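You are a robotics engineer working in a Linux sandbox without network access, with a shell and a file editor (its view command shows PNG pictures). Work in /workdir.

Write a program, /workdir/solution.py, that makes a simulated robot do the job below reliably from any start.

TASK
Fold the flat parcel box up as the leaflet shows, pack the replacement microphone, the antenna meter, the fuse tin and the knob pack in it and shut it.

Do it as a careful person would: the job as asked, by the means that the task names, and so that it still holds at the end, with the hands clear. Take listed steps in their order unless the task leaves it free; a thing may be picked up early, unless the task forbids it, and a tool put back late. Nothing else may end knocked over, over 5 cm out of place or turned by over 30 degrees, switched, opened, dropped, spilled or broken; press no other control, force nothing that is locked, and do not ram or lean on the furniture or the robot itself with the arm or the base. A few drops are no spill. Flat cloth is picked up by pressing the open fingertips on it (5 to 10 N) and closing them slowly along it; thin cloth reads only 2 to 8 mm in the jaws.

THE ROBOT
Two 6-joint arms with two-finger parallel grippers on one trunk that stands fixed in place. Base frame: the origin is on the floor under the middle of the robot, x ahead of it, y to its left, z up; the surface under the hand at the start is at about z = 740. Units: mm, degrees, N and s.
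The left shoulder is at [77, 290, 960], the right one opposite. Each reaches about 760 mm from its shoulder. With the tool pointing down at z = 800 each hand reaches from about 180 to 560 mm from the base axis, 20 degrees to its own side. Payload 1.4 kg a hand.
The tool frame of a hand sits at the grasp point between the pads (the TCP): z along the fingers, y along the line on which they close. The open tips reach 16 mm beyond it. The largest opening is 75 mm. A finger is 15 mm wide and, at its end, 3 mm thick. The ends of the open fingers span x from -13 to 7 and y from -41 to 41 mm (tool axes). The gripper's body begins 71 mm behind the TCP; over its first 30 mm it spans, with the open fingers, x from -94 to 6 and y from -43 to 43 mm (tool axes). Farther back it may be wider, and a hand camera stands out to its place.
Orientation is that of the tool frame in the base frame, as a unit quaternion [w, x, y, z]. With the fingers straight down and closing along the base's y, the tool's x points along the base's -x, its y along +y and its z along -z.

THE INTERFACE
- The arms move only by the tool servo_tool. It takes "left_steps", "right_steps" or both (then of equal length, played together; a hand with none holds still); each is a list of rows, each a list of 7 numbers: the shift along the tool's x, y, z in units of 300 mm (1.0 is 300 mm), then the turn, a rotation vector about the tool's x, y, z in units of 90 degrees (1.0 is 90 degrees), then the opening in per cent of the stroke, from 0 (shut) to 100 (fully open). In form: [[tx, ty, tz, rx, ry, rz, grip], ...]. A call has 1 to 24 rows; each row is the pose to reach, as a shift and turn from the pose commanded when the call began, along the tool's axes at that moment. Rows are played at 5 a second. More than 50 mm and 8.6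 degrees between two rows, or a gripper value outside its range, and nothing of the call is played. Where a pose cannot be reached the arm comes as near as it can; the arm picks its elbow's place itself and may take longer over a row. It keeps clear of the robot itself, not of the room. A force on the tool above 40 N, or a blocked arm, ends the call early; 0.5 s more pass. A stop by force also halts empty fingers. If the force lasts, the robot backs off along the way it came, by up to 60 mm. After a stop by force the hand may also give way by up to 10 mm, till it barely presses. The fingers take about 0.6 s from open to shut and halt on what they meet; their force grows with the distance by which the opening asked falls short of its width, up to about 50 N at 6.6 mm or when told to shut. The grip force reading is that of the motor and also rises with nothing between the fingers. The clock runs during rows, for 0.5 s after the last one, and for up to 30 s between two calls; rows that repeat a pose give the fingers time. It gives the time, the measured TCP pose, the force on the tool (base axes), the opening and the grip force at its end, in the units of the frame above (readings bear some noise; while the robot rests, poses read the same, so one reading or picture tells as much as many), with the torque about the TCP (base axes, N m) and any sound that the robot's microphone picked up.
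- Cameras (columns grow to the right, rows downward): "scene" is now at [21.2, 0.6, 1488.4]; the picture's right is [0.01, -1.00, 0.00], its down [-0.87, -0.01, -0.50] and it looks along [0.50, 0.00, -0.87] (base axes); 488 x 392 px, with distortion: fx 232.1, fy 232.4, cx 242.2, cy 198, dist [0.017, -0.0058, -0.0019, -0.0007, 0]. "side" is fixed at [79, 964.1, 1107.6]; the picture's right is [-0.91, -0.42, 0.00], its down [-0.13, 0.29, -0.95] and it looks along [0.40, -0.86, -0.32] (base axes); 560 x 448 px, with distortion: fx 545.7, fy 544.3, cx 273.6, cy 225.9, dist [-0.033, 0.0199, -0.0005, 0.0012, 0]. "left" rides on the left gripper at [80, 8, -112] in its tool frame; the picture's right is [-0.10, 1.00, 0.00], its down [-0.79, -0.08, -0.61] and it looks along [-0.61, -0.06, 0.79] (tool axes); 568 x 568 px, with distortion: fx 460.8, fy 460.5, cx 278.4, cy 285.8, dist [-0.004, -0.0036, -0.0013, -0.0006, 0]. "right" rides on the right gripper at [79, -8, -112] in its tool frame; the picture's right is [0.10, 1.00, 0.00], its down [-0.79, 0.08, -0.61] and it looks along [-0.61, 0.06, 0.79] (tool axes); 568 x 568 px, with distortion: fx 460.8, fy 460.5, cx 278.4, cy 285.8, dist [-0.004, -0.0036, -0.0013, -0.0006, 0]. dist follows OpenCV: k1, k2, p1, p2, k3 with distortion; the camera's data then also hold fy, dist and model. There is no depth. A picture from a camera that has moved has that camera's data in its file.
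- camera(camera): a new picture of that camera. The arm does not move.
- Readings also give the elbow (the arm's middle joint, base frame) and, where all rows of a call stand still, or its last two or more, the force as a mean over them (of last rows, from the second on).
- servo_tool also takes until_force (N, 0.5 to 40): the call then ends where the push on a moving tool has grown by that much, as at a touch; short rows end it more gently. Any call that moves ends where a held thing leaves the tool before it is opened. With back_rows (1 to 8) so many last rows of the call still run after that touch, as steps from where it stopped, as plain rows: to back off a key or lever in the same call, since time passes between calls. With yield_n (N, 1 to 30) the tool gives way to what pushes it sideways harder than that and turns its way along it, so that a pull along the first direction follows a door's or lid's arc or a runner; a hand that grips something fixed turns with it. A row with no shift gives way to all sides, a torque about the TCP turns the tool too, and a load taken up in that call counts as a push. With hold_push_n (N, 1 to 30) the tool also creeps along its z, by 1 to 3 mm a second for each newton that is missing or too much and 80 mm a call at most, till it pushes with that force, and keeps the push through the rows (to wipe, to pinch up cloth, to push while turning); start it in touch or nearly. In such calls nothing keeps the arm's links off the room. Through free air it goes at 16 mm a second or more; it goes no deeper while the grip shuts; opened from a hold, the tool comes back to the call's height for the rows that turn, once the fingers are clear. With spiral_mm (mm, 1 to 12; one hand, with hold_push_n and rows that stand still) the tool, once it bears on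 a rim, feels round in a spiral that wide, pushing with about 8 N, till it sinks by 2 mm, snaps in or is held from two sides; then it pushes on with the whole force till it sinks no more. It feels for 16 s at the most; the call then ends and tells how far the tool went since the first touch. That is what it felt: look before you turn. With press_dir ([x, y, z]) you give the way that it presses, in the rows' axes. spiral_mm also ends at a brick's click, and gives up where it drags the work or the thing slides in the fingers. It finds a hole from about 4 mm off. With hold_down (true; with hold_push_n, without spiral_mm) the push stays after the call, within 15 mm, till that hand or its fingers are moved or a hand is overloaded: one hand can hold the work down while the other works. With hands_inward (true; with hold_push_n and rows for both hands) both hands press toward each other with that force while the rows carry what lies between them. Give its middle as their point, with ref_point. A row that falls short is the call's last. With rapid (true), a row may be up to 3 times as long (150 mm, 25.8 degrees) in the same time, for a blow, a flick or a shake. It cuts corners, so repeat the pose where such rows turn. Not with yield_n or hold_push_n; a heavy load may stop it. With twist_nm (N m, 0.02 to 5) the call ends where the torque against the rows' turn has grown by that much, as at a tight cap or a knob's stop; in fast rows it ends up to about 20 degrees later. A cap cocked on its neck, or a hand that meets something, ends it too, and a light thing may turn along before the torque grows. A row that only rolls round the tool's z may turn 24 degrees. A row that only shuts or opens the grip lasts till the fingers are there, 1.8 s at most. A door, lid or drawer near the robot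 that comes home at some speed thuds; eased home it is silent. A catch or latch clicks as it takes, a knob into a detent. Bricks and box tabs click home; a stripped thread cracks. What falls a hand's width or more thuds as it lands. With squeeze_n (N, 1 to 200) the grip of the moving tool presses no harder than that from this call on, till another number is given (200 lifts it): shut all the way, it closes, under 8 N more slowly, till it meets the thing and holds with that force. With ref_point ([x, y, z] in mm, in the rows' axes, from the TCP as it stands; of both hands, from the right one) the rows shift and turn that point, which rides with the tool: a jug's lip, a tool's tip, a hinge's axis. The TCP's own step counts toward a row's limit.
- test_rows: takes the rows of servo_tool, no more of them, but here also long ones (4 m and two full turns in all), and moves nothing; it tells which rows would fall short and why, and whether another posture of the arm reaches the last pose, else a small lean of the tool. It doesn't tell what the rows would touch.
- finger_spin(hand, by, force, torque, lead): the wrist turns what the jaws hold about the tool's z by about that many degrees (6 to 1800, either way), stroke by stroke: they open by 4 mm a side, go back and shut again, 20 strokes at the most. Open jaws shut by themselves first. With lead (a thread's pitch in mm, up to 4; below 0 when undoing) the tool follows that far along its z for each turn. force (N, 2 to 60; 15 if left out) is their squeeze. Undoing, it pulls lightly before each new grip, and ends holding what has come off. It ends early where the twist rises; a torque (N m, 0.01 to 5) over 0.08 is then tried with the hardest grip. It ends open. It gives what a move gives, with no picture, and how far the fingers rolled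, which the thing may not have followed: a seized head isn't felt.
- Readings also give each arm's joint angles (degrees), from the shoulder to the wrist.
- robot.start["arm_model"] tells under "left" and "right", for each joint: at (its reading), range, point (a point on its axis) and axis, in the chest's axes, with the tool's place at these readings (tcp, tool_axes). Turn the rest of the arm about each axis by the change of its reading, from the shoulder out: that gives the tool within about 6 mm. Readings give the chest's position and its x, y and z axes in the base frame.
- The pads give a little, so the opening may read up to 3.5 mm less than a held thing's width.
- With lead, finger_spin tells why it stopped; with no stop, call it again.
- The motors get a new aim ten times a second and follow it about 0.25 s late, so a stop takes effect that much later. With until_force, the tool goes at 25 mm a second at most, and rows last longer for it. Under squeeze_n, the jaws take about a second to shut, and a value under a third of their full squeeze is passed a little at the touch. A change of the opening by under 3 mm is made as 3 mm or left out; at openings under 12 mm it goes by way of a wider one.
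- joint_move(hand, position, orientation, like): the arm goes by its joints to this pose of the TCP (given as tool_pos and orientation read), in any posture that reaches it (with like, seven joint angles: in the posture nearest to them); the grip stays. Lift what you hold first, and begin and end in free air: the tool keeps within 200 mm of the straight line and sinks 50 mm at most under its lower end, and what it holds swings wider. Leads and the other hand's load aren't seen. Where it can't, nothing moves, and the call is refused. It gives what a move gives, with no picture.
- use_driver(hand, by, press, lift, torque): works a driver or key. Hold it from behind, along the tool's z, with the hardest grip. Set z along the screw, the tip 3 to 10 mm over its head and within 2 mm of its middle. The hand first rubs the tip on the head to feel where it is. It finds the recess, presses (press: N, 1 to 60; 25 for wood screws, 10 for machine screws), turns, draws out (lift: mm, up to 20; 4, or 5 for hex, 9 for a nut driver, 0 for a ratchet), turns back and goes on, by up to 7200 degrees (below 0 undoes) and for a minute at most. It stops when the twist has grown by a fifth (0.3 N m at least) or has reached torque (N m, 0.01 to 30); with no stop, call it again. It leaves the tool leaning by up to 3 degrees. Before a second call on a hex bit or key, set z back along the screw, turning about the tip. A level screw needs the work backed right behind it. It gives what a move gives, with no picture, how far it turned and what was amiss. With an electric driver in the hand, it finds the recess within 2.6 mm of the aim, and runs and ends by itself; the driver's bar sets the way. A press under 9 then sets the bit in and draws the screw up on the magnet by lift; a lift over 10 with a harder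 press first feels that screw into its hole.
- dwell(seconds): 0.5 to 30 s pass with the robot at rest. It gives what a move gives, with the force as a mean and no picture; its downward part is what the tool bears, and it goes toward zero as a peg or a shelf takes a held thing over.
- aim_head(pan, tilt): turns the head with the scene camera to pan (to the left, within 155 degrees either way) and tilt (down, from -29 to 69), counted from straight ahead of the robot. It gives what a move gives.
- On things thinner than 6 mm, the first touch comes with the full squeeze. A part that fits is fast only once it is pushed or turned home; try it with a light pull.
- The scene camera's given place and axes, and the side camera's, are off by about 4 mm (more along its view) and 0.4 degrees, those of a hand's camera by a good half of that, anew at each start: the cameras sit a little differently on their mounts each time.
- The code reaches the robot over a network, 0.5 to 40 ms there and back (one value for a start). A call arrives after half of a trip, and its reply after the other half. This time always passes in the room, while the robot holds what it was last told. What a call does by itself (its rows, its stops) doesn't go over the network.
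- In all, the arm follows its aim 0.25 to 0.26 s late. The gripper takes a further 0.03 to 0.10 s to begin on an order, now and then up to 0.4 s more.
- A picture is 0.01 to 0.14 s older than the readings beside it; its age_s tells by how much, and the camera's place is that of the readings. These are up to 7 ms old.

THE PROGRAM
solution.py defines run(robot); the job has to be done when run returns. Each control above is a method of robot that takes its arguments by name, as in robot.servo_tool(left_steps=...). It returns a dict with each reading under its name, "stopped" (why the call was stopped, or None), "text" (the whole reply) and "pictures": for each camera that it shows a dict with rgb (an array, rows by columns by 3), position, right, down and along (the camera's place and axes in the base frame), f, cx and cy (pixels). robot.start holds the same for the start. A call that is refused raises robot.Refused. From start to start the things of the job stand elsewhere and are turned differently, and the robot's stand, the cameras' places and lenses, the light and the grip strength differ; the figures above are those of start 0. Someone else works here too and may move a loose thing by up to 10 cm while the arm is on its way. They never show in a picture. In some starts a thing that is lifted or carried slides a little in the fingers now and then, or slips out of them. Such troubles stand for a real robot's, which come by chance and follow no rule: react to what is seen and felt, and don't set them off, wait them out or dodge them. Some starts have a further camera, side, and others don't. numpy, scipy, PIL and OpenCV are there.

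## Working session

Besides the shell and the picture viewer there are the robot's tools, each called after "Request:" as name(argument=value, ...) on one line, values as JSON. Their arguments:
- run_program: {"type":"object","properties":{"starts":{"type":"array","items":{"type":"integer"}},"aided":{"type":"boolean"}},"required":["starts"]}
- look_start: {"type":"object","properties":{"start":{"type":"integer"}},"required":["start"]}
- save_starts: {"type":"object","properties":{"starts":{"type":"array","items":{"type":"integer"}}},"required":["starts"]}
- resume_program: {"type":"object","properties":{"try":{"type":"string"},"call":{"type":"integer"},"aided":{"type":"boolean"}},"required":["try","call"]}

Start 0 reads:
t: 0.0
left_tool_pos: [307.4, 125.1, 1001.6]
left_orientation: [-0.001, 0.007, 1.0, -0.006]
left_wrist_force: [-0.3, 0.6, 0.1]
left_moment: [0.01, -0.05, 0.01]
left_opening: 75.0
left_gripper_force: 0.1
left_joint angles: [30.8, 14.9, 0.0, 82.8, 82.0, 89.4, 29.9]
left_elbow: [136.0, 255.0, 1215.0]
right_tool_pos: [315.3, -100.9, 950.0]
right_orientation: [-0.002, -0.007, 1.0, 0.006]
right_wrist_force: [0.1, -0.5, -0.1]
right_moment: [0.0, 0.01, -0.01]
right_opening: 75.0
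right_gripper_force: 0.1
right_joint angles: [33.4, 19.4, 0.0, 88.7, 71.7, 89.3, 32.6]
right_elbow: [150.0, -241.0, 1209.0]
chest position: [0.1, 0.0, 960.0]
chest axes: [[1.0, 0.0, 0.0], [0.0, 1.0, 0.0], [0.0, 0.0, 1.0]]
head pan, tilt: [0.5, 60.0]
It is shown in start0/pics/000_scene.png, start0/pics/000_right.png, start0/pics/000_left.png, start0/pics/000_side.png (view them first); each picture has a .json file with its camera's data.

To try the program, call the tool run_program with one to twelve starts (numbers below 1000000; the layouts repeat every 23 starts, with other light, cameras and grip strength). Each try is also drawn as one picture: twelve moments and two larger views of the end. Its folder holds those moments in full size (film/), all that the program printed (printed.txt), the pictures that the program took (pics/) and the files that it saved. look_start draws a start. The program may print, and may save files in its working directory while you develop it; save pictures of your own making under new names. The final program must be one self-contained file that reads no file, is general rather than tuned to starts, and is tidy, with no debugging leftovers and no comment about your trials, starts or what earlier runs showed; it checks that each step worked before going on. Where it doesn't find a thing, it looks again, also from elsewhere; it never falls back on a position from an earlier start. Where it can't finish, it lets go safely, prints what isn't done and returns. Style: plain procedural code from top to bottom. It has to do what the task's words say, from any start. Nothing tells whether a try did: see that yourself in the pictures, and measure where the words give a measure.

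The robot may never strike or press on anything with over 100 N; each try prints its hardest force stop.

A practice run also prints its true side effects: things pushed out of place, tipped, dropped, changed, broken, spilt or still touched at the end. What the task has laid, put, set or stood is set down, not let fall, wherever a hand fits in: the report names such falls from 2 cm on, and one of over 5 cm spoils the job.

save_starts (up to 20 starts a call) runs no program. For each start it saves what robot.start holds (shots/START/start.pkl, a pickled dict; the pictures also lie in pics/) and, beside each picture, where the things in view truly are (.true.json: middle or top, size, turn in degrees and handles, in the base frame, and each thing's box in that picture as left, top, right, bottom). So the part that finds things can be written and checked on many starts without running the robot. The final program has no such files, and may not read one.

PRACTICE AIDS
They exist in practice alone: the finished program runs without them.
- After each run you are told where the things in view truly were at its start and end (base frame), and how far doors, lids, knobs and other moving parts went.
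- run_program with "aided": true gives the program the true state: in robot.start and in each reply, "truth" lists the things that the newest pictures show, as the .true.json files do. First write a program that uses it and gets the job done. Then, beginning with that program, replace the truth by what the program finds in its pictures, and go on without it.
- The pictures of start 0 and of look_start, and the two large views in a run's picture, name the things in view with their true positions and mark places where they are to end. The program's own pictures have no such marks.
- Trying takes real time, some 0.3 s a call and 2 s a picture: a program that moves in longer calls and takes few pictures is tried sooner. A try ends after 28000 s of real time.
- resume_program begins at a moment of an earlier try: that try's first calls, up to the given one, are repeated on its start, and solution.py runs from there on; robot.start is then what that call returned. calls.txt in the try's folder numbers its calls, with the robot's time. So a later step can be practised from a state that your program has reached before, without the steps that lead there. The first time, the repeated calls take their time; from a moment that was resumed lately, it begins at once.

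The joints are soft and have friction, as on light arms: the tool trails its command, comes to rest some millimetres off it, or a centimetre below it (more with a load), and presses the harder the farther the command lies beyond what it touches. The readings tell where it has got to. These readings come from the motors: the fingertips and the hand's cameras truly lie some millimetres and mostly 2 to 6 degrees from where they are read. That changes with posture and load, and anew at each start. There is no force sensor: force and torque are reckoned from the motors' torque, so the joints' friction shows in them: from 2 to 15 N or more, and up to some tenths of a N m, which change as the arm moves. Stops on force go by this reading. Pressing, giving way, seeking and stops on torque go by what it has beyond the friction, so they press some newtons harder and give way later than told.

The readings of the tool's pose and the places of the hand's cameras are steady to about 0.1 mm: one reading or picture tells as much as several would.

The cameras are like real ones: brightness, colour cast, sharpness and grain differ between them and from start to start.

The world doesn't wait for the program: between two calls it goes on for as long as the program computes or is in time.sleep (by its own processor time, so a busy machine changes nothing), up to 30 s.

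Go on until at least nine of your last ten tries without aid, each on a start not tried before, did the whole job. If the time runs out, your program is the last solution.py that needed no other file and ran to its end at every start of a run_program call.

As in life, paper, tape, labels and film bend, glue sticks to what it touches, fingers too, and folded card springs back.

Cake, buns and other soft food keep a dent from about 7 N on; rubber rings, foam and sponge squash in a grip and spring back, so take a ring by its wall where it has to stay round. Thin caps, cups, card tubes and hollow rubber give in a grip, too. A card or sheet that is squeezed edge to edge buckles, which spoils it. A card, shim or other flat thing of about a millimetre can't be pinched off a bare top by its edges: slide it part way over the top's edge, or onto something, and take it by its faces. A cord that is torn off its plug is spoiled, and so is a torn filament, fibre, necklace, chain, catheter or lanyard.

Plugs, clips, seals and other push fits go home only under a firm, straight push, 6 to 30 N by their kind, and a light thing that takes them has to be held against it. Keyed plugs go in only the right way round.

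```bash
cd /workdir; ls -laR . | head -50; nproc; free -g; python3 -c "import numpy, scipy, cv2, PIL; print(numpy.__version__, scipy.__version__, cv2.__version__)"
```

```text
.:
total 16
drwxr-xr-x  4 agent agent 4096 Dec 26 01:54 .
drwxr-xr-x 22 root  root  4096 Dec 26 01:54 ..
drwxr-xr-x  2 agent agent 4096 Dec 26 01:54 pics
drwxr-xr-x  3 agent agent 4096 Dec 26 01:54 start0

./pics:
total 8
drwxr-xr-x 2 agent agent 4096 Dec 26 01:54 .
drwxr-xr-x 4 agent agent 4096 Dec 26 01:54 ..

./start0:
total 12
drwxr-xr-x 3 agent agent 4096 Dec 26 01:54 .
drwxr-xr-x 4 agent agent 4096 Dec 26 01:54 ..
drwxr-xr-x 2 agent agent 4096 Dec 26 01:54 pics

./start0/pics:
total 1468
drwxr-xr-x 2 agent agent   4096 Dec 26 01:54 .
drwxr-xr-x 3 agent agent   4096 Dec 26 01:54 ..
-rw-r--r-- 1 agent agent    276 Jan  1  1970 000_left.json
-rw-r--r-- 1 agent agent 452750 Jan  1  1970 000_left.png
-rw-r--r-- 1 agent agent    277 Jan  1  1970 000_right.json
-rw-r--r-- 1 agent agent 374672 Jan  1  1970 000_right.png
-rw-r--r-- 1 agent agent    268 Jan  1  1970 000_scene.json
-rw-r--r-- 1 agent agent 262272 Jan  1  1970 000_scene.png
-rw-r--r-- 1 agent agent    273 Jan  1  1970 000_side.json
-rw-r--r-- 1 agent agent 378194 Jan  1  1970 000_side.png
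2
               total        used        free      shared  buff/cache   available
Mem:               3           0           3           0           0           3
Swap:              0           0           0
2.3.5 1.16.1 4.12.0
```

View /workdir/start0/pics/000_scene.png

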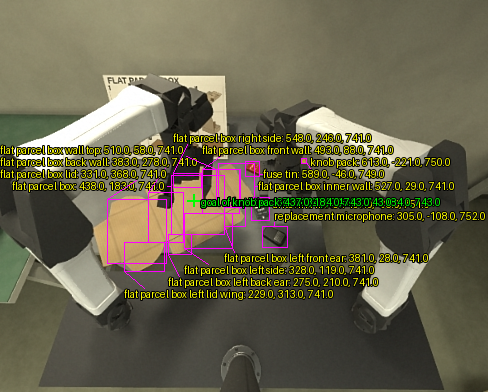

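View /workdir/start0/pics/000_right.png

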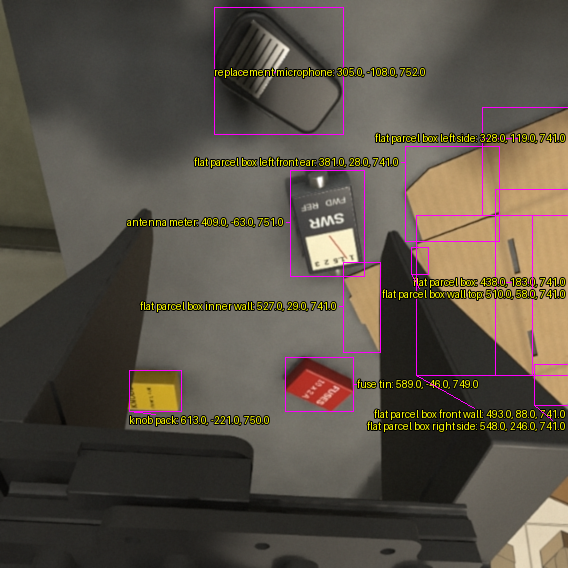

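View /workdir/start0/pics/000_left.png

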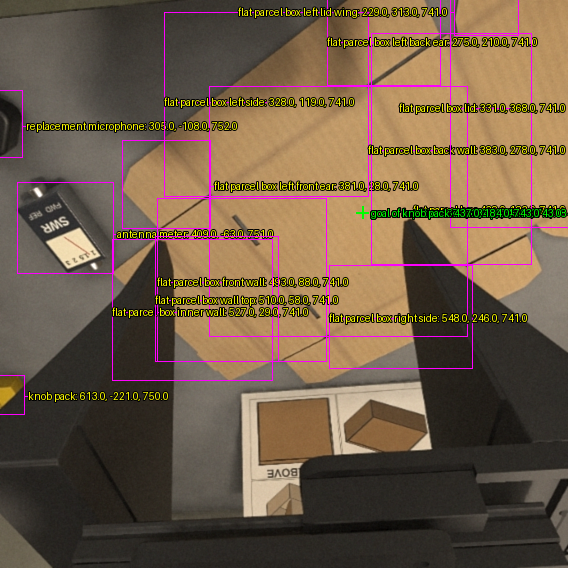

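View /workdir/start0/pics/000_side.png

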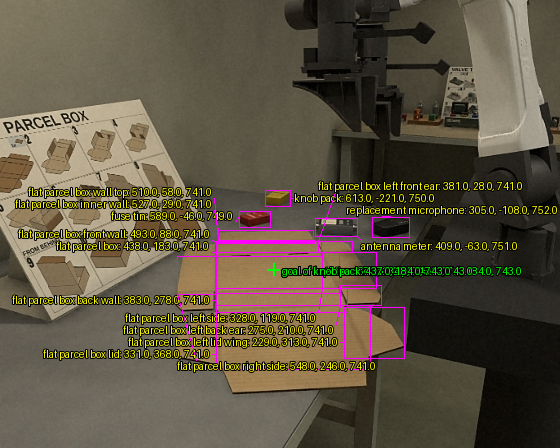

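Request:
save_starts(starts=[0,1,2,3,4,5,6,7,8,9,10,11,12,13,14,15,16,17,18,19])

```text
shots/0: start.pkl, pics/000_scene.true.json, pics/000_right.true.json, pics/000_left.true.json, pics/000_side.true.json
shots/1: start.pkl, pics/000_scene.true.json, pics/000_right.true.json, pics/000_left.true.json, pics/000_side.true.json
shots/2: start.pkl, pics/000_scene.true.json, pics/000_right.true.json, pics/000_left.true.json, pics/000_side.true.json
shots/3: start.pkl, pics/000_scene.true.json, pics/000_right.true.json, pics/000_left.true.json, pics/000_side.true.json
shots/4: start.pkl, pics/000_scene.true.json, pics/000_right.true.json, pics/000_left.true.json, pics/000_side.true.json
shots/5: start.pkl, pics/000_scene.true.json, pics/000_right.true.json, pics/000_left.true.json, pics/000_side.true.json
shots/6: start.pkl, pics/000_scene.true.json, pics/000_right.true.json, pics/000_left.true.json, pics/000_side.true.json
shots/7: start.pkl, pics/000_scene.true.json, pics/000_right.true.json, pics/000_left.true.json, pics/000_side.true.json
shots/8: start.pkl, pics/000_scene.true.json, pics/000_right.true.json, pics/000_left.true.json, pics/000_side.true.json
shots/9: start.pkl, pics/000_scene.true.json, pics/000_right.true.json, pics/000_left.true.json, pics/000_side.true.json
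shots/10: start.pkl, pics/000_scene.true.json, pics/000_right.true.json, pics/000_left.true.json, pics/000_side.true.json
shots/11: start.pkl, pics/000_scene.true.json, pics/000_right.true.json, pics/000_left.true.json, pics/000_side.true.json
shots/12: start.pkl, pics/000_scene.true.json, pics/000_right.true.json, pics/000_left.true.json, pics/000_side.true.json
shots/13: start.pkl, pics/000_scene.true.json, pics/000_right.true.json, pics/000_left.true.json, pics/000_side.true.json
shots/14: start.pkl, pics/000_scene.true.json, pics/000_right.true.json, pics/000_left.true.json, pics/000_side.true.json
shots/15: start.pkl, pics/000_scene.true.json, pics/000_right.true.json, pics/000_left.true.json, pics/000_side.true.json
shots/16: start.pkl, pics/000_scene.true.json, pics/000_right.true.json, pics/000_left.true.json, pics/000_side.true.json
shots/17: start.pkl, pics/000_scene.true.json, pics/000_right.true.json, pics/000_left.true.json, pics/000_side.true.json
shots/18: start.pkl, pics/000_scene.true.json, pics/000_right.true.json, pics/000_left.true.json, pics/000_side.true.json
shots/19: start.pkl, pics/000_scene.true.json, pics/000_right.true.json, pics/000_left.true.json, pics/000_side.true.json
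```

```bash
cd /workdir; cat start0/pics/*.json; ls -R shots | head -40
```

```text
{"position": [227.8, 135.6, 1113.4], "right": [0.1108, 0.9938, -0.0112], "down": [0.787, -0.0809, 0.6117], "along": [0.607, -0.0766, -0.7909], "f": 460.8, "cx": 278.4, "cy": 285.8, "fy": 460.5, "dist": [-0.004, -0.0036, -0.0013, -0.0006, 0], "model": "radial", "age_s": 0.042}{"position": [236.1, -112.6, 1062.7], "right": [-0.1128, 0.9935, 0.0131], "down": [0.7887, 0.0815, 0.6094], "along": [0.6044, 0.0791, -0.7927], "f": 460.8, "cx": 278.4, "cy": 285.8, "fy": 460.5, "dist": [-0.004, -0.0036, -0.0013, -0.0006, 0], "model": "radial", "age_s": 0.042}{"position": [21.2, 0.6, 1488.4], "right": [0.0092, -1.0, 0.0], "down": [-0.8664, -0.008, -0.4993], "along": [0.4993, 0.0046, -0.8664], "f": 232.1, "cx": 242.2, "cy": 198.0, "fy": 232.4, "dist": [0.017, -0.0058, -0.0019, -0.0007, 0], "model": "radial", "age_s": 0.036}{"position": [79.0, 964.1, 1107.6], "right": [-0.9083, -0.4184, 0.0], "down": [-0.1322, 0.2869, -0.9488], "along": [0.397, -0.8618, -0.3159], "f": 545.7, "cx": 273.6, "cy": 225.9, "fy": 544.3, "dist": [-0.033, 0.0199, -0.0005, 0.0012, 0], "model": "radial", "age_s": 0.074}shots:
0
1
10
11
12
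13
14
15
16
17
18
19
2
3
4
5
6
7
8
9

shots/0:
pics
start.pkl

shots/0/pics:
000_left.json
000_left.png
000_left.true.json
000_right.json
000_right.png
000_right.true.json
000_scene.json
000_scene.png
000_scene.true.json
000_side.json
000_side.png
000_side.true.json
```

Request:
save_starts(starts=[20,21,22,23,24,25,46])

```text
shots/20: start.pkl, pics/000_scene.true.json, pics/000_right.true.json, pics/000_left.true.json, pics/000_side.true.json
shots/21: start.pkl, pics/000_scene.true.json, pics/000_right.true.json, pics/000_left.true.json, pics/000_side.true.json
shots/22: start.pkl, pics/000_scene.true.json, pics/000_right.true.json, pics/000_left.true.json, pics/000_side.true.json
shots/23: start.pkl, pics/000_scene.true.json, pics/000_right.true.json, pics/000_left.true.json, pics/000_side.true.json
shots/24: start.pkl, pics/000_scene.true.json, pics/000_right.true.json, pics/000_left.true.json, pics/000_side.true.json
shots/25: start.pkl, pics/000_scene.true.json, pics/000_right.true.json, pics/000_left.true.json, pics/000_side.true.json
shots/46: start.pkl, pics/000_scene.true.json, pics/000_right.true.json, pics/000_left.true.json, pics/000_side.true.json
```

```bash
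cd /workdir; cat shots/0/pics/000_scene.true.json; echo; cat shots/0/pics/000_side.true.json; echo; python3 -c "
import pickle
s=pickle.load(open('shots/0/start.pkl','rb'))
for k,v in s.items():
    if k=='pictures':
        for c,p in v.items(): print(c,{a:(b.shape if a=='rgb' else b) for a,b in p.items()})
    else: print(k,':',v)
"
```

```text
{"time_s": 0.0, "things": [{"name": "flat parcel box", "centre": [438.0, 183.0, 741.0], "size": [193.0, 158.0, 3.0], "yaw": 30.0, "tilt": 0, "foot_top_z": [740.0, 743.0], "box": [171, 175, 224, 234]}, {"name": "replacement microphone", "centre": [305.0, -108.0, 752.0], "size": [48.0, 78.0, 24.0], "yaw": 149.0, "tilt": 0, "foot_top_z": [740.0, 764.0], "box": [262, 226, 287, 247]}, {"name": "flat parcel box inside", "top": [437.0, 184.0, 743.0], "size": [166.0, 121.0], "yaw": 30.0}, {"name": "antenna meter", "centre": [409.0, -63.0, 751.0], "size": [44.0, 86.0, 22.0], "yaw": -72.0, "tilt": 0, "foot_top_z": [740.0, 762.0], "box": [251, 197, 269, 220]}, {"name": "fuse tin", "centre": [589.0, -46.0, 749.0], "size": [38.0, 58.0, 18.0], "yaw": -28.0, "tilt": 0, "foot_top_z": [740.0, 758.0], "box": [245, 161, 259, 176]}, {"name": "knob pack", "centre": [613.0, -221.0, 750.0], "size": [40.0, 66.0, 20.0], "yaw": -177.0, "tilt": 0, "foot_top_z": [740.0, 760.0], "box": [301, 158, 306, 163]}, {"name": "flat parcel box left front ear", "centre": [381.0, 28.0, 741.0], "handles": [[402.0, 14.0, 741.0]], "moves": "turns", "axis": [-0.87, -0.5, 0.0], "pivot": [365.0, 53.0, 741.0], "now": -0.0, "shut_open": [90.0, 0.0], "box": [224, 207, 245, 226]}, {"name": "flat parcel box left side", "centre": [328.0, 119.0, 741.0], "moves": "turns", "axis": [-0.5, 0.87, 0.0], "pivot": [355.0, 134.0, 741.0], "now": 0.0, "shut_open": [90.0, 0.0], "box": [184, 213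, 232, 248]}, {"name": "flat parcel box left back ear", "centre": [275.0, 210.0, 741.0], "handles": [[274.0, 235.0, 741.0]], "moves": "turns", "axis": [0.87, 0.5, 0.0], "pivot": [290.0, 184.0, 741.0], "now": 0.0, "shut_open": [90.0, 0.0], "box": [168, 234, 191, 254]}, {"name": "flat parcel box back wall", "centre": [383.0, 278.0, 741.0], "moves": "turns", "axis": [0.87, 0.5, 0.0], "pivot": [398.0, 251.0, 741.0], "now": -0.0, "shut_open": [90.0, 0.0], "box": [148, 192, 183, 242]}, {"name": "flat parcel box front wall", "centre": [493.0, 88.0, 741.0], "moves": "turns", "axis": [-0.87, -0.5, 0.0], "pivot": [478.0, 114.0, 741.0], "now": -0.0, "shut_open": [90.0, 0.0], "box": [202, 169, 239, 213]}, {"name": "flat parcel box inner wall", "centre": [527.0, 29.0, 741.0], "handles": [[538.0, 10.0, 741.0]], "moves": "turns", "axis": [-0.87, -0.5, 0.0], "pivot": [512.0, 56.0, 741.0], "now": -0.0, "shut_open": [90.0, 0.0], "box": [218, 163, 254, 205]}, {"name": "flat parcel box left lid wing", "centre": [229.0, 313.0, 741.0], "handles": [[203.0, 315.0, 741.0]], "moves": "turns", "axis": [-0.5, 0.87, 0.0], "pivot": [251.0, 322.0, 741.0], "now": 0.0, "shut_open": [90.0, 0.0], "box": [124, 242, 164, 271]}, {"name": "flat parcel box wall top", "centre": [510.0, 58.0, 741.0], "moves": "turns", "axis": [-0.87, -0.5, 0.0], "pivot": [508.0, 61.0, 741.0], "now": -0.0, "shut_open": [90.0, 0.0], "box": [216, 169, 240, 205]}, {"name": "flat parcel box lid", "centre": [331.0, 368.0, 741.0], "moves": "turns", "axis": [0.87, 0.5, 0.0], "pivot": [368.0, 304.0, 741.0], "now": -0.0, "shut_open": [90.0, 0.0], "box": [107, 199, 166, 263]}, {"name": "flat parcel box right side", "centre": [548.0, 246.0, 741.0], "moves": "turns", "axis": [0.5, -0.87, 0.0], "pivot": [522.0, 231.0, 741.0], "now": -0.0, "shut_open":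 [90.0, 0.0], "box": [173, 173, 201, 187]}]}
{"time_s": 0.0, "things": [{"name": "flat parcel box", "centre": [438.0, 183.0, 741.0], "size": [193.0, 158.0, 3.0], "yaw": 30.0, "tilt": 0, "foot_top_z": [740.0, 743.0], "box": [215, 252, 339, 293]}, {"name": "replacement microphone", "centre": [305.0, -108.0, 752.0], "size": [48.0, 78.0, 24.0], "yaw": 149.0, "tilt": 0, "foot_top_z": [740.0, 764.0], "box": [372, 217, 409, 237]}, {"name": "flat parcel box inside", "top": [437.0, 184.0, 743.0], "size": [166.0, 121.0], "yaw": 30.0}, {"name": "antenna meter", "centre": [409.0, -63.0, 751.0], "size": [44.0, 86.0, 22.0], "yaw": -72.0, "tilt": 0, "foot_top_z": [740.0, 762.0], "box": [315, 218, 357, 236]}, {"name": "fuse tin", "centre": [589.0, -46.0, 749.0], "size": [38.0, 58.0, 18.0], "yaw": -28.0, "tilt": 0, "foot_top_z": [740.0, 758.0], "box": [239, 211, 270, 227]}, {"name": "knob pack", "centre": [613.0, -221.0, 750.0], "size": [40.0, 66.0, 20.0], "yaw": -177.0, "tilt": 0, "foot_top_z": [740.0, 760.0], "box": [265, 190, 290, 206]}, {"name": "flat parcel box left front ear", "centre": [381.0, 28.0, 741.0], "handles": [[402.0, 14.0, 741.0]], "moves": "turns", "axis": [-0.87, -0.5, 0.0], "pivot": [365.0, 53.0, 741.0], "now": -0.0, "shut_open": [90.0, 0.0], "box": [318, 241, 352, 252]}, {"name": "flat parcel box left side", "centre": [328.0, 119.0, 741.0], "moves": "turns", "axis": [-0.5, 0.87, 0.0], "pivot": [355.0, 134.0, 741.0], "now": 0.0, "shut_open": [90.0, 0.0], "box": [322, 252, 376, 288]}, {"name": "flat parcel box left back ear", "centre": [275.0, 210.0, 741.0], "handles": [[274.0, 235.0, 741.0]], "moves": "turns", "axis": [0.87, 0.5, 0.0], "pivot": [290.0, 184.0, 741.0], "now": 0.0, "shut_open": [90.0, 0.0], "box": [340, 285, 381, 305]}, {"name": "flat parcel box back wall",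 "centre": [383.0, 278.0, 741.0], "moves": "turns", "axis": [0.87, 0.5, 0.0], "pivot": [398.0, 251.0, 741.0], "now": -0.0, "shut_open": [90.0, 0.0], "box": [216, 288, 347, 312]}, {"name": "flat parcel box front wall", "centre": [493.0, 88.0, 741.0], "moves": "turns", "axis": [-0.87, -0.5, 0.0], "pivot": [478.0, 114.0, 741.0], "now": -0.0, "shut_open": [90.0, 0.0], "box": [216, 241, 321, 256]}, {"name": "flat parcel box inner wall", "centre": [527.0, 29.0, 741.0], "handles": [[538.0, 10.0, 741.0]], "moves": "turns", "axis": [-0.87, -0.5, 0.0], "pivot": [512.0, 56.0, 741.0], "now": -0.0, "shut_open": [90.0, 0.0], "box": [218, 230, 313, 242]}, {"name": "flat parcel box left lid wing", "centre": [229.0, 313.0, 741.0], "handles": [[203.0, 315.0, 741.0]], "moves": "turns", "axis": [-0.5, 0.87, 0.0], "pivot": [251.0, 322.0, 741.0], "now": 0.0, "shut_open": [90.0, 0.0], "box": [344, 307, 404, 358]}, {"name": "flat parcel box wall top", "centre": [510.0, 58.0, 741.0], "moves": "turns", "axis": [-0.87, -0.5, 0.0], "pivot": [508.0, 61.0, 741.0], "now": -0.0, "shut_open": [90.0, 0.0], "box": [218, 240, 314, 243]}, {"name": "flat parcel box lid", "centre": [331.0, 368.0, 741.0], "moves": "turns", "axis": [0.87, 0.5, 0.0], "pivot": [368.0, 304.0, 741.0], "now": -0.0, "shut_open": [90.0, 0.0], "box": [216, 305, 370, 369]}, {"name": "flat parcel box right side", "centre": [548.0, 246.0, 741.0], "moves": "turns", "axis": [0.5, -0.87, 0.0], "pivot": [522.0, 231.0, 741.0], "now": -0.0, "shut_open": [90.0, 0.0], "box": [177, 256, 216, 294]}]}
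stopped : None
text : t: 0.0
left_tool_pos: [307.4, 125.1, 1001.6]
left_orientation: [-0.001, 0.007, 1.0, -0.006]
left_wrist_force: [-0.3, 0.6, 0.1]
left_moment: [0.01, -0.05, 0.01]
left_opening: 75.0
left_gripper_force: 0.1
left_joint angles: [30.8, 14.9, 0.0, 82.8, 82.0, 89.4, 29.9]
left_elbow: [136.0, 255.0, 1215.0]
right_tool_pos: [315.3, -100.9, 950.0]
right_orientation: [-0.002, -0.007, 1.0, 0.006]
right_wrist_force: [0.1, -0.5, -0.1]
right_moment: [0.0, 0.01, -0.01]
right_opening: 75.0
right_gripper_force: 0.1
right_joint angles: [33.4, 19.4, 0.0, 88.7, 71.7, 89.3, 32.6]
right_elbow: [150.0, -241.0, 1209.0]
chest position: [0.1, 0.0, 960.0]
chest axes: [[1.0, 0.0, 0.0], [0.0, 1.0, 0.0], [0.0, 0.0, 1.0]]
head pan, tilt: [0.5, 60.0]
t : 0.0
left_tool_pos : [307.4, 125.1, 1001.6]
left_orientation : [-0.001, 0.007, 1.0, -0.006]
left_wrist_force : [-0.3, 0.6, 0.1]
left_moment : [0.01, -0.05, 0.01]
left_opening : 75.0
left_gripper_force : 0.1
left_joint angles : [30.8, 14.9, 0.0, 82.8, 82.0, 89.4, 29.9]
left_elbow : [136.0, 255.0, 1215.0]
right_tool_pos : [315.3, -100.9, 950.0]
right_orientation : [-0.002, -0.007, 1.0, 0.006]
right_wrist_force : [0.1, -0.5, -0.1]
right_moment : [0.0, 0.01, -0.01]
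right_opening : 75.0
right_gripper_force : 0.1
right_joint angles : [33.4, 19.4, 0.0, 88.7, 71.7, 89.3, 32.6]
right_elbow : [150.0, -241.0, 1209.0]
chest position : [0.1, 0.0, 960.0]
chest axes : [[1.0, 0.0, 0.0], [0.0, 1.0, 0.0], [0.0, 0.0, 1.0]]
head pan, tilt : [0.5, 60.0]
scene {'position': array([2.1200e+01, 6.0000e-01, 1.4884e+03]), 'right': array([ 0.0092, -1.    ,  0.    ]), 'down': array([-0.8664, -0.008 , -0.4993]), 'along': array([ 0.4993,  0.0046, -0.8664]), 'f': 232.1, 'cx': 242.2, 'cy': 198.0, 'fy': 232.4, 'dist': array([ 0.017 , -0.0058, -0.0019, -0.0007,  0.    ]), 'model': 'radial', 'age_s': 0.036, 'rgb': (392, 488, 3)}
right {'position': array([ 236.1, -112.6, 1062.7]), 'right': array([-0.1128,  0.9935,  0.0131]), 'down': array([0.7887, 0.0815, 0.6094]), 'along': array([ 0.6044,  0.0791, -0.7927]), 'f': 460.8, 'cx': 278.4, 'cy': 285.8, 'fy': 460.5, 'dist': array([-0.004 , -0.0036, -0.0013, -0.0006,  0.    ]), 'model': 'radial', 'age_s': 0.042, 'rgb': (568, 568, 3)}
left {'position': array([ 227.8,  135.6, 1113.4]), 'right': array([ 0.1108,  0.9938, -0.0112]), 'down': array([ 0.787 , -0.0809,  0.6117]), 'along': array([ 0.607 , -0.0766, -0.7909]), 'f': 460.8, 'cx': 278.4, 'cy': 285.8, 'fy': 460.5, 'dist': array([-0.004 , -0.0036, -0.0013, -0.0006,  0.    ]), 'model': 'radial', 'age_s': 0.042, 'rgb': (568, 568, 3)}
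side {'position': array([  79. ,  964.1, 1107.6]), 'right': array([-0.9083, -0.4184,  0.    ]), 'down': array([-0.1322,  0.2869, -0.9488]), 'along': array([ 0.397 , -0.8618, -0.3159]), 'f': 545.7, 'cx': 273.6, 'cy': 225.9, 'fy': 544.3, 'dist': array([-0.033 ,  0.0199, -0.0005,  0.0012,  0.    ]), 'model': 'radial', 'age_s': 0.074, 'rgb': (448, 560, 3)}
arm_model : {'left': {'at': [30.75, 14.91, 0.0, 82.79, 82.01, 89.37, 29.93], 'range': [[-148.0, 173.0], [-88.0, 118.0], [0.0, 0.0], [2.0, 175.0], [-88.0, 88.0], [2.0, 178.0], [-118.0, 118.0]], 'point': [[60.0, 300.0, -40.9], [77.2, 289.8, 0.0], [77.2, 289.8, 0.0], [135.6, 255.0, 255.1], [351.1, 126.7, 281.7], [385.4, 106.4, 207.9], [351.4, 126.2, 172.4]], 'axis': [[0.0, 0.0, -1.0], [0.5114, 0.8594, 0.0], [0.0, 0.0, 0.0], [0.5114, 0.8594, 0.0], [0.5114, 0.8594, 0.0], [0.8594, -0.5114, 0.0049], [0.0014, 0.0119, 0.9999]], 'slides': [False, False, False, False, False, False, False], 'tcp': [307.2, 125.2, 41.5], 'tool_axes': [[-0.9999, 0.0144, 0.0012], [0.0143, 0.9998, -0.0119], [-0.0014, -0.0119, -0.9999]]}, 'right': {'at': [33.38, 19.41, 0.0, 88.68, 71.75, 89.29, 32.57], 'range': [[-148.0, 173.0], [-88.0, 118.0], [0.0, 0.0], [2.0, 175.0], [-88.0, 88.0], [2.0, 178.0], [-118.0, 118.0]], 'point': [[60.0, -300.0, -40.9], [76.7, -289.0, 0.0], [76.7, -289.0, 0.0], [149.9, -240.7, 249.0], [360.0, -102.3, 230.0], [393.1, -80.5, 156.1], [360.0, -101.8, 120.7]], 'axis': [[0.0, 0.0, 1.0], [-0.5502, 0.835, 0.0], [0.0, 0.0, 0.0], [-0.5502, 0.835, 0.0], [-0.5502, 0.835, 0.0], [-0.835, -0.5502, -0.0028], [-0.0045, 0.0119, -0.9999]], 'slides': [False, False, False, False, False, False, False], 'tcp': [315.4, -100.9, -10.1], 'tool_axes': [[-0.9999, -0.0142, 0.0043], [-0.0141, 0.9998, 0.012], [-0.0045, 0.0119, -0.9999]]}}
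```

```bash
cd /workdir; mkdir -p v; python3 -c "
from PIL import Image
import os
ims=[Image.open(f'shots/{i}/pics/000_scene.png').crop((40,40,448,330)) for i in range(12)]
W,H=ims[0].size
o=Image.new('RGB',(W*4,H*3))
for i,m in enumerate(ims): o.paste(m,((i%4)*W,(i//4)*H))
o.save('v/a.png')
m=Image.open('shots/0/pics/000_side.png'); m=m.crop((0,80,260,340)).resize((1040,1040),Image.LANCZOS); m.save('v/b.png')
"
```

```text
(no output)
```

View /workdir/v/a.png

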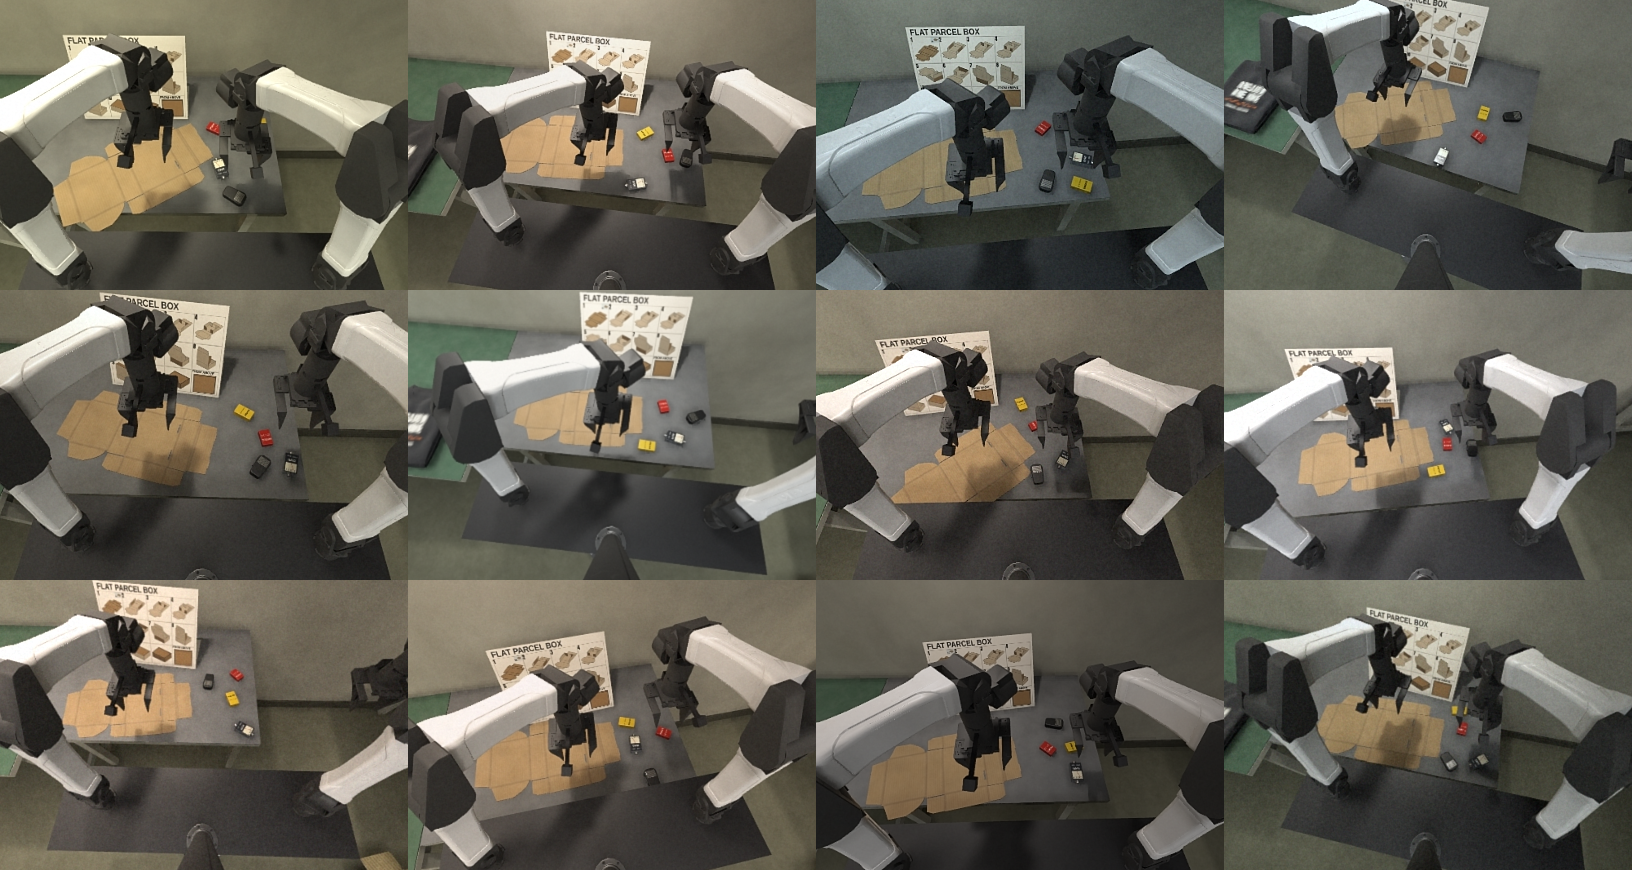

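View /workdir/v/b.png

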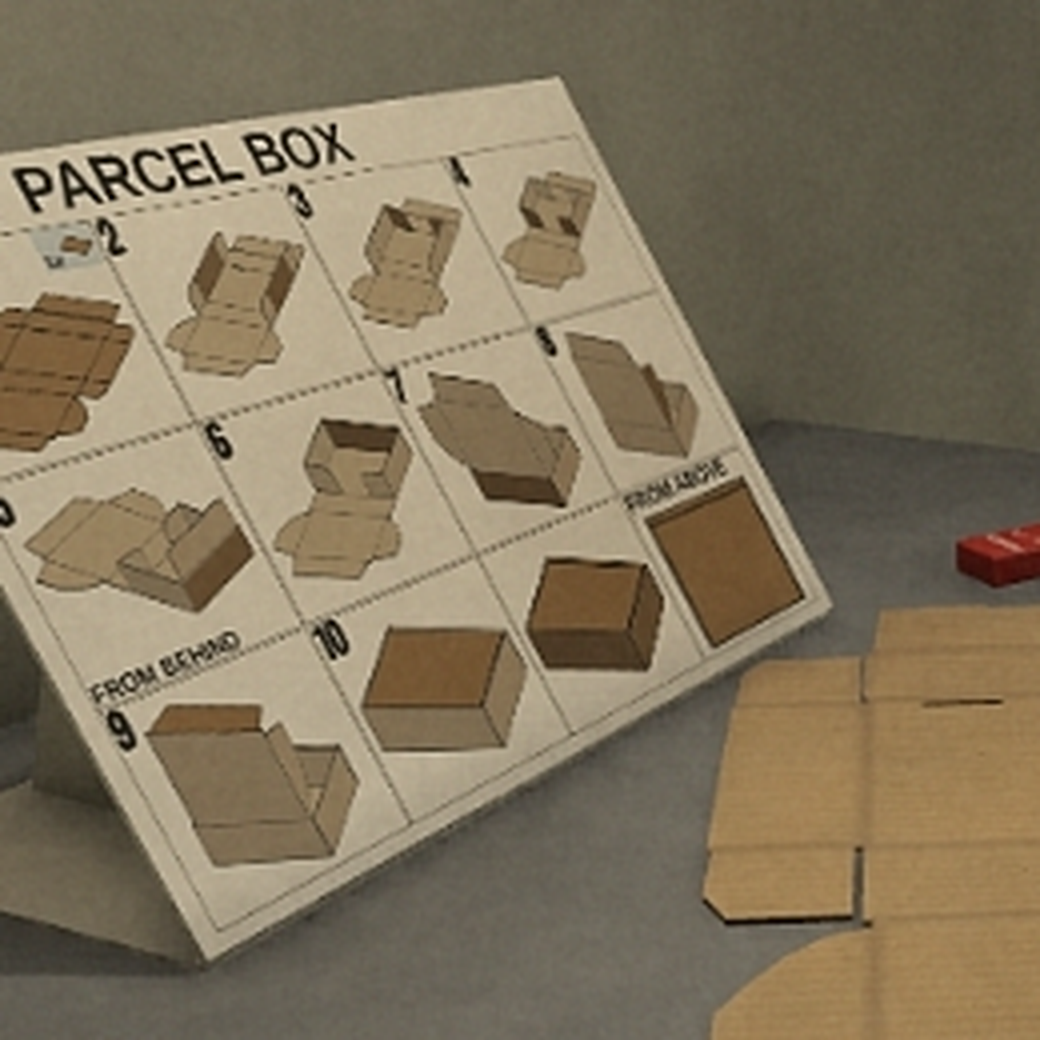

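```bash
cd /workdir; cat > tab.py <<'E'
import json,glob,pickle,numpy as np
for i in list(range(26))+[46]:
    T={}
    for f in glob.glob(f'shots/{i}/pics/*.true.json'):
        for t in json.load(open(f))['things']: T[t['name']]=t
    s=pickle.load(open(f'shots/{i}/start.pkl','rb'))
    b=T['flat parcel box']
    print(i,b['centre'],b['size'],b['yaw'],'|',[(n[:4],[int(x) for x in T[n]['centre'][:2]],int(T[n]['yaw'])) for n in ['replacement microphone','antenna meter','fuse tin','knob pack'] if n in T], s['chest position'],s['head pan, tilt'])
    if i<3 or i>22: print('   ',[(n,T[n].get('size')) for n in T if 'flat' not in n])
names=set()
for f in glob.glob('shots/*/pics/*.true.json'):
    for t in json.load(open(f))['things']: names.add(t['name'])
print(names)
E
python3 tab.py
```

```text
0 [438.0, 183.0, 741.0] [193.0, 158.0, 3.0] 30.0 | [('repl', [305, -108], 149), ('ante', [409, -63], -72), ('fuse', [589, -46], -28), ('knob', [613, -221], -177)] [0.1, 0.0, 960.0] [0.5, 60.0]
    [('replacement microphone', [48.0, 78.0, 24.0]), ('antenna meter', [44.0, 86.0, 22.0]), ('fuse tin', [38.0, 58.0, 18.0]), ('knob pack', [40.0, 66.0, 20.0])]
1 [451.0, 212.0, 741.0] [193.0, 158.0, 3.0] 4.0 | [('repl', [436, -262], 78), ('ante', [297, -62], -165), ('fuse', [442, -186], -76), ('knob', [541, -87], 36)] [-0.2, 0.0, 959.9] [6.9, 62.3]
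    [('replacement microphone', [48.0, 78.0, 24.0]), ('antenna meter', [44.0, 86.0, 22.0]), ('fuse tin', [38.0, 58.0, 18.0]), ('knob pack', [40.0, 66.0, 20.0])]
2 [496.0, 167.0, 741.0] [193.0, 158.0, 3.0] 7.0 | [('repl', [370, -126], 67), ('ante', [444, -260], -22), ('fuse', [599, -144], 44), ('knob', [346, -238], 154)] [0.1, 0.1, 959.8] [-5.1, 58.7]
    [('replacement microphone', [48.0, 78.0, 24.0]), ('antenna meter', [44.0, 86.0, 22.0]), ('fuse tin', [38.0, 58.0, 18.0]), ('knob pack', [40.0, 66.0, 20.0])]
3 [463.0, 265.0, 741.0] [193.0, 158.0, 3.0] 30.0 | [('repl', [578, -190], -159), ('ante', [294, 49], -95), ('fuse', [435, -74], -24), ('knob', [554, -66], -92)] [-0.1, -0.0, 960.1] [19.2, 68.8]
4 [407.0, 180.0, 741.0] [193.0, 158.0, 3.0] -13.0 | [('repl', [300, -181], -126), ('ante', [312, -282], 77), ('fuse', [409, -209], 101), ('knob', [512, -138], 149)] [-0.2, -0.1, 960.1] [1.5, 64.0]
5 [450.0, 123.0, 741.0] [193.0, 158.0, 3.0] 3.0 | [('repl', [465, -310], 28), ('ante', [358, -221], 165), ('fuse', [505, -173], -74), ('knob', [313, -108], 176)] [-0.1, -0.1, 960.0] [5.8, 68.8]
6 [345.0, 142.0, 741.0] [193.0, 158.0, 3.0] 35.0 | [('repl', [289, -78], -84), ('ante', [350, -187], 59), ('fuse', [517, -87], 25), ('knob', [634, -25], -70)] [-0.0, -0.1, 959.9] [-1.2, 61.8]
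7 [440.0, 136.0, 741.0] [193.0, 158.0, 3.0] 7.0 | [('repl', [419, -250], -96), ('ante', [541, -155], 112), ('fuse', [448, -146], 87), ('knob', [325, -83], -172)] [0.1, 0.1, 959.9] [-5.2, 60.5]
8 [482.0, 272.0, 741.0] [193.0, 158.0, 3.0] 7.0 | [('repl', [595, -14], 81), ('ante', [357, -163], 149), ('fuse', [638, -144], 132), ('knob', [505, -118], -72)] [0.1, 0.1, 960.0] [1.5, 67.1]
9 [395.0, 96.0, 741.0] [193.0, 158.0, 3.0] 1.0 | [('repl', [210, -207], -85), ('ante', [361, -182], -97), ('fuse', [390, -312], -36), ('knob', [468, -173], 159)] [0.1, -0.1, 960.0] [-11.5, 62.0]
10 [393.0, 198.0, 741.0] [193.0, 158.0, 3.0] 11.0 | [('repl', [582, -169], 170), ('ante', [353, -225], 90), ('fuse', [458, -130], 138), ('knob', [464, -236], 13)] [-0.1, 0.2, 960.0] [-1.8, 56.7]
11 [356.0, 226.0, 741.0] [193.0, 158.0, 3.0] 2.0 | [('repl', [261, -29], 133), ('ante', [286, -146], -143), ('fuse', [421, -62], 86), ('knob', [507, -37], -170)] [0.0, 0.2, 959.8] [11.8, 65.6]
12 [361.0, 144.0, 741.0] [193.0, 158.0, 3.0] 7.0 | [('repl', [268, -166], -169), ('ante', [364, -201], 177), ('fuse', [603, -184], 133), ('knob', [491, -189], 86)] [-0.1, -0.0, 959.9] [3.7, 62.7]
13 [429.0, 348.0, 741.0] [193.0, 158.0, 3.0] 17.0 | [('repl', [309, 97], 22), ('ante', [335, -125], -153), ('fuse', [335, -30], 6), ('knob', [446, -101], 20)] [0.0, -0.0, 960.0] [2.9, 68.8]
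14 [488.0, 291.0, 741.0] [193.0, 158.0, 3.0] 19.0 | [('repl', [410, -54], 62), ('ante', [684, -102], 68), ('fuse', [649, 29], -142), ('knob', [546, 7], -72)] [0.0, -0.1, 960.0] [23.2, 50.2]
15 [435.0, 202.0, 741.0] [193.0, 158.0, 3.0] 20.0 | [('repl', [411, -46], -102), ('ante', [361, -134], 118), ('fuse', [625, 15], -126), ('knob', [484, -162], -65)] [-0.0, 0.2, 960.0] [17.2, 68.8]
16 [411.0, 192.0, 741.0] [193.0, 158.0, 3.0] -37.0 | [('repl', [301, -159], -1), ('ante', [329, -287], -22), ('fuse', [493, -176], 46), ('knob', [393, -62], 59)] [-0.0, -0.0, 960.0] [0.2, 63.0]
17 [407.0, 230.0, 741.0] [193.0, 158.0, 3.0] -30.0 | [('repl', [465, -120], -152), ('ante', [296, -94], -171), ('fuse', [469, -14], 136), ('knob', [585, -35], 68)] [0.1, -0.0, 960.0] [3.6, 63.9]
18 [472.0, 345.0, 741.0] [193.0, 158.0, 3.0] -17.0 | [('repl', [359, 34], 15), ('ante', [470, -102], -54), ('fuse', [608, 115], 3), ('knob', [456, 4], -49)] [-0.2, 0.1, 960.0] [11.4, 56.8]
19 [337.0, 122.0, 741.0] [193.0, 158.0, 3.0] -5.0 | [('repl', [326, -179], 104), ('ante', [265, -308], -165), ('fuse', [443, -199], 58), ('knob', [375, -291], 132)] [0.0, 0.1, 960.0] [-3.8, 57.8]
20 [494.0, 261.0, 741.0] [193.0, 158.0, 3.0] -17.0 | [('repl', [440, -13], 81), ('ante', [474, -101], -81), ('fuse', [622, 25], 106), ('knob', [598, -119], 22)] [0.1, 0.2, 960.0] [5.5, 60.2]
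21 [363.0, 289.0, 741.0] [193.0, 158.0, 3.0] 24.0 | [('repl', [476, -76], -19), ('ante', [313, -100], -84), ('fuse', [411, 14], -178), ('knob', [494, -179], -142)] [0.1, -0.0, 959.8] [14.4, 60.2]
22 [443.0, 285.0, 741.0] [193.0, 158.0, 3.0] 8.0 | [('repl', [441, -45], 53), ('ante', [555, -88], 93), ('fuse', [555, 22], -171), ('knob', [627, 59], -15)] [-0.2, -0.1, 960.1] [10.4, 57.7]
23 [438.0, 182.0, 741.0] [193.0, 158.0, 3.0] 30.0 | [('repl', [305, -108], 149), ('ante', [409, -63], -72), ('fuse', [589, -47], -28), ('knob', [613, -221], -177)] [0.1, 0.0, 960.1] [8.8, 62.8]
    [('replacement microphone', [48.0, 78.0, 24.0]), ('antenna meter', [44.0, 86.0, 22.0]), ('fuse tin', [38.0, 58.0, 18.0]), ('knob pack', [40.0, 66.0, 20.0])]
24 [451.0, 212.0, 741.0] [193.0, 158.0, 3.0] 4.0 | [('repl', [436, -262], 78), ('ante', [297, -62], -165), ('fuse', [442, -186], -76), ('knob', [541, -87], 36)] [-0.1, -0.0, 960.0] [-5.4, 61.9]
    [('replacement microphone', [48.0, 78.0, 24.0]), ('antenna meter', [44.0, 86.0, 22.0]), ('fuse tin', [38.0, 58.0, 18.0]), ('knob pack', [40.0, 66.0, 20.0])]
25 [496.0, 167.0, 741.0] [193.0, 158.0, 3.0] 7.0 | [('repl', [370, -126], 67), ('ante', [444, -260], -22), ('fuse', [599, -144], 44), ('knob', [346, -238], 154)] [0.1, 0.2, 959.9] [1.3, 59.8]
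    [('replacement microphone', [48.0, 78.0, 24.0]), ('antenna meter', [44.0, 86.0, 22.0]), ('fuse tin', [38.0, 58.0, 18.0]), ('knob pack', [40.0, 66.0, 20.0])]
46 [438.0, 182.0, 741.0] [193.0, 158.0, 3.0] 30.0 | [('repl', [305, -108], 149), ('ante', [409, -63], -72), ('fuse', [589, -47], -28), ('knob', [613, -221], -177)] [0.0, -0.1, 959.9] [0.0, 60.1]
    [('replacement microphone', [48.0, 78.0, 24.0]), ('antenna meter', [44.0, 86.0, 22.0]), ('fuse tin', [38.0, 58.0, 18.0]), ('knob pack', [40.0, 66.0, 20.0])]
{'flat parcel box left back ear', 'flat parcel box back wall', 'antenna meter', 'flat parcel box wall top', 'replacement microphone', 'flat parcel box front wall', 'flat parcel box inside', 'fuse tin', 'flat parcel box right lid wing', 'flat parcel box', 'flat parcel box left front ear', 'flat parcel box inner wall', 'knob pack', 'flat parcel box lid', 'flat parcel box left lid wing', 'flat parcel box right back ear', 'flat parcel box right front ear', 'flat parcel box left side', 'flat parcel box right side'}
```

```bash
cd /workdir; python3 -c "
from PIL import Image
import os
ims=[Image.open(f'shots/{i}/pics/000_scene.png').crop((40,40,448,330)) for i in range(12,24)]
W,H=ims[0].size
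o=Image.new('RGB',(W*4,H*3))
for i,m in enumerate(ims): o.paste(m,((i%4)*W,(i//4)*H))
o.save('v/a.png')
"
```

```text
(no output)
```

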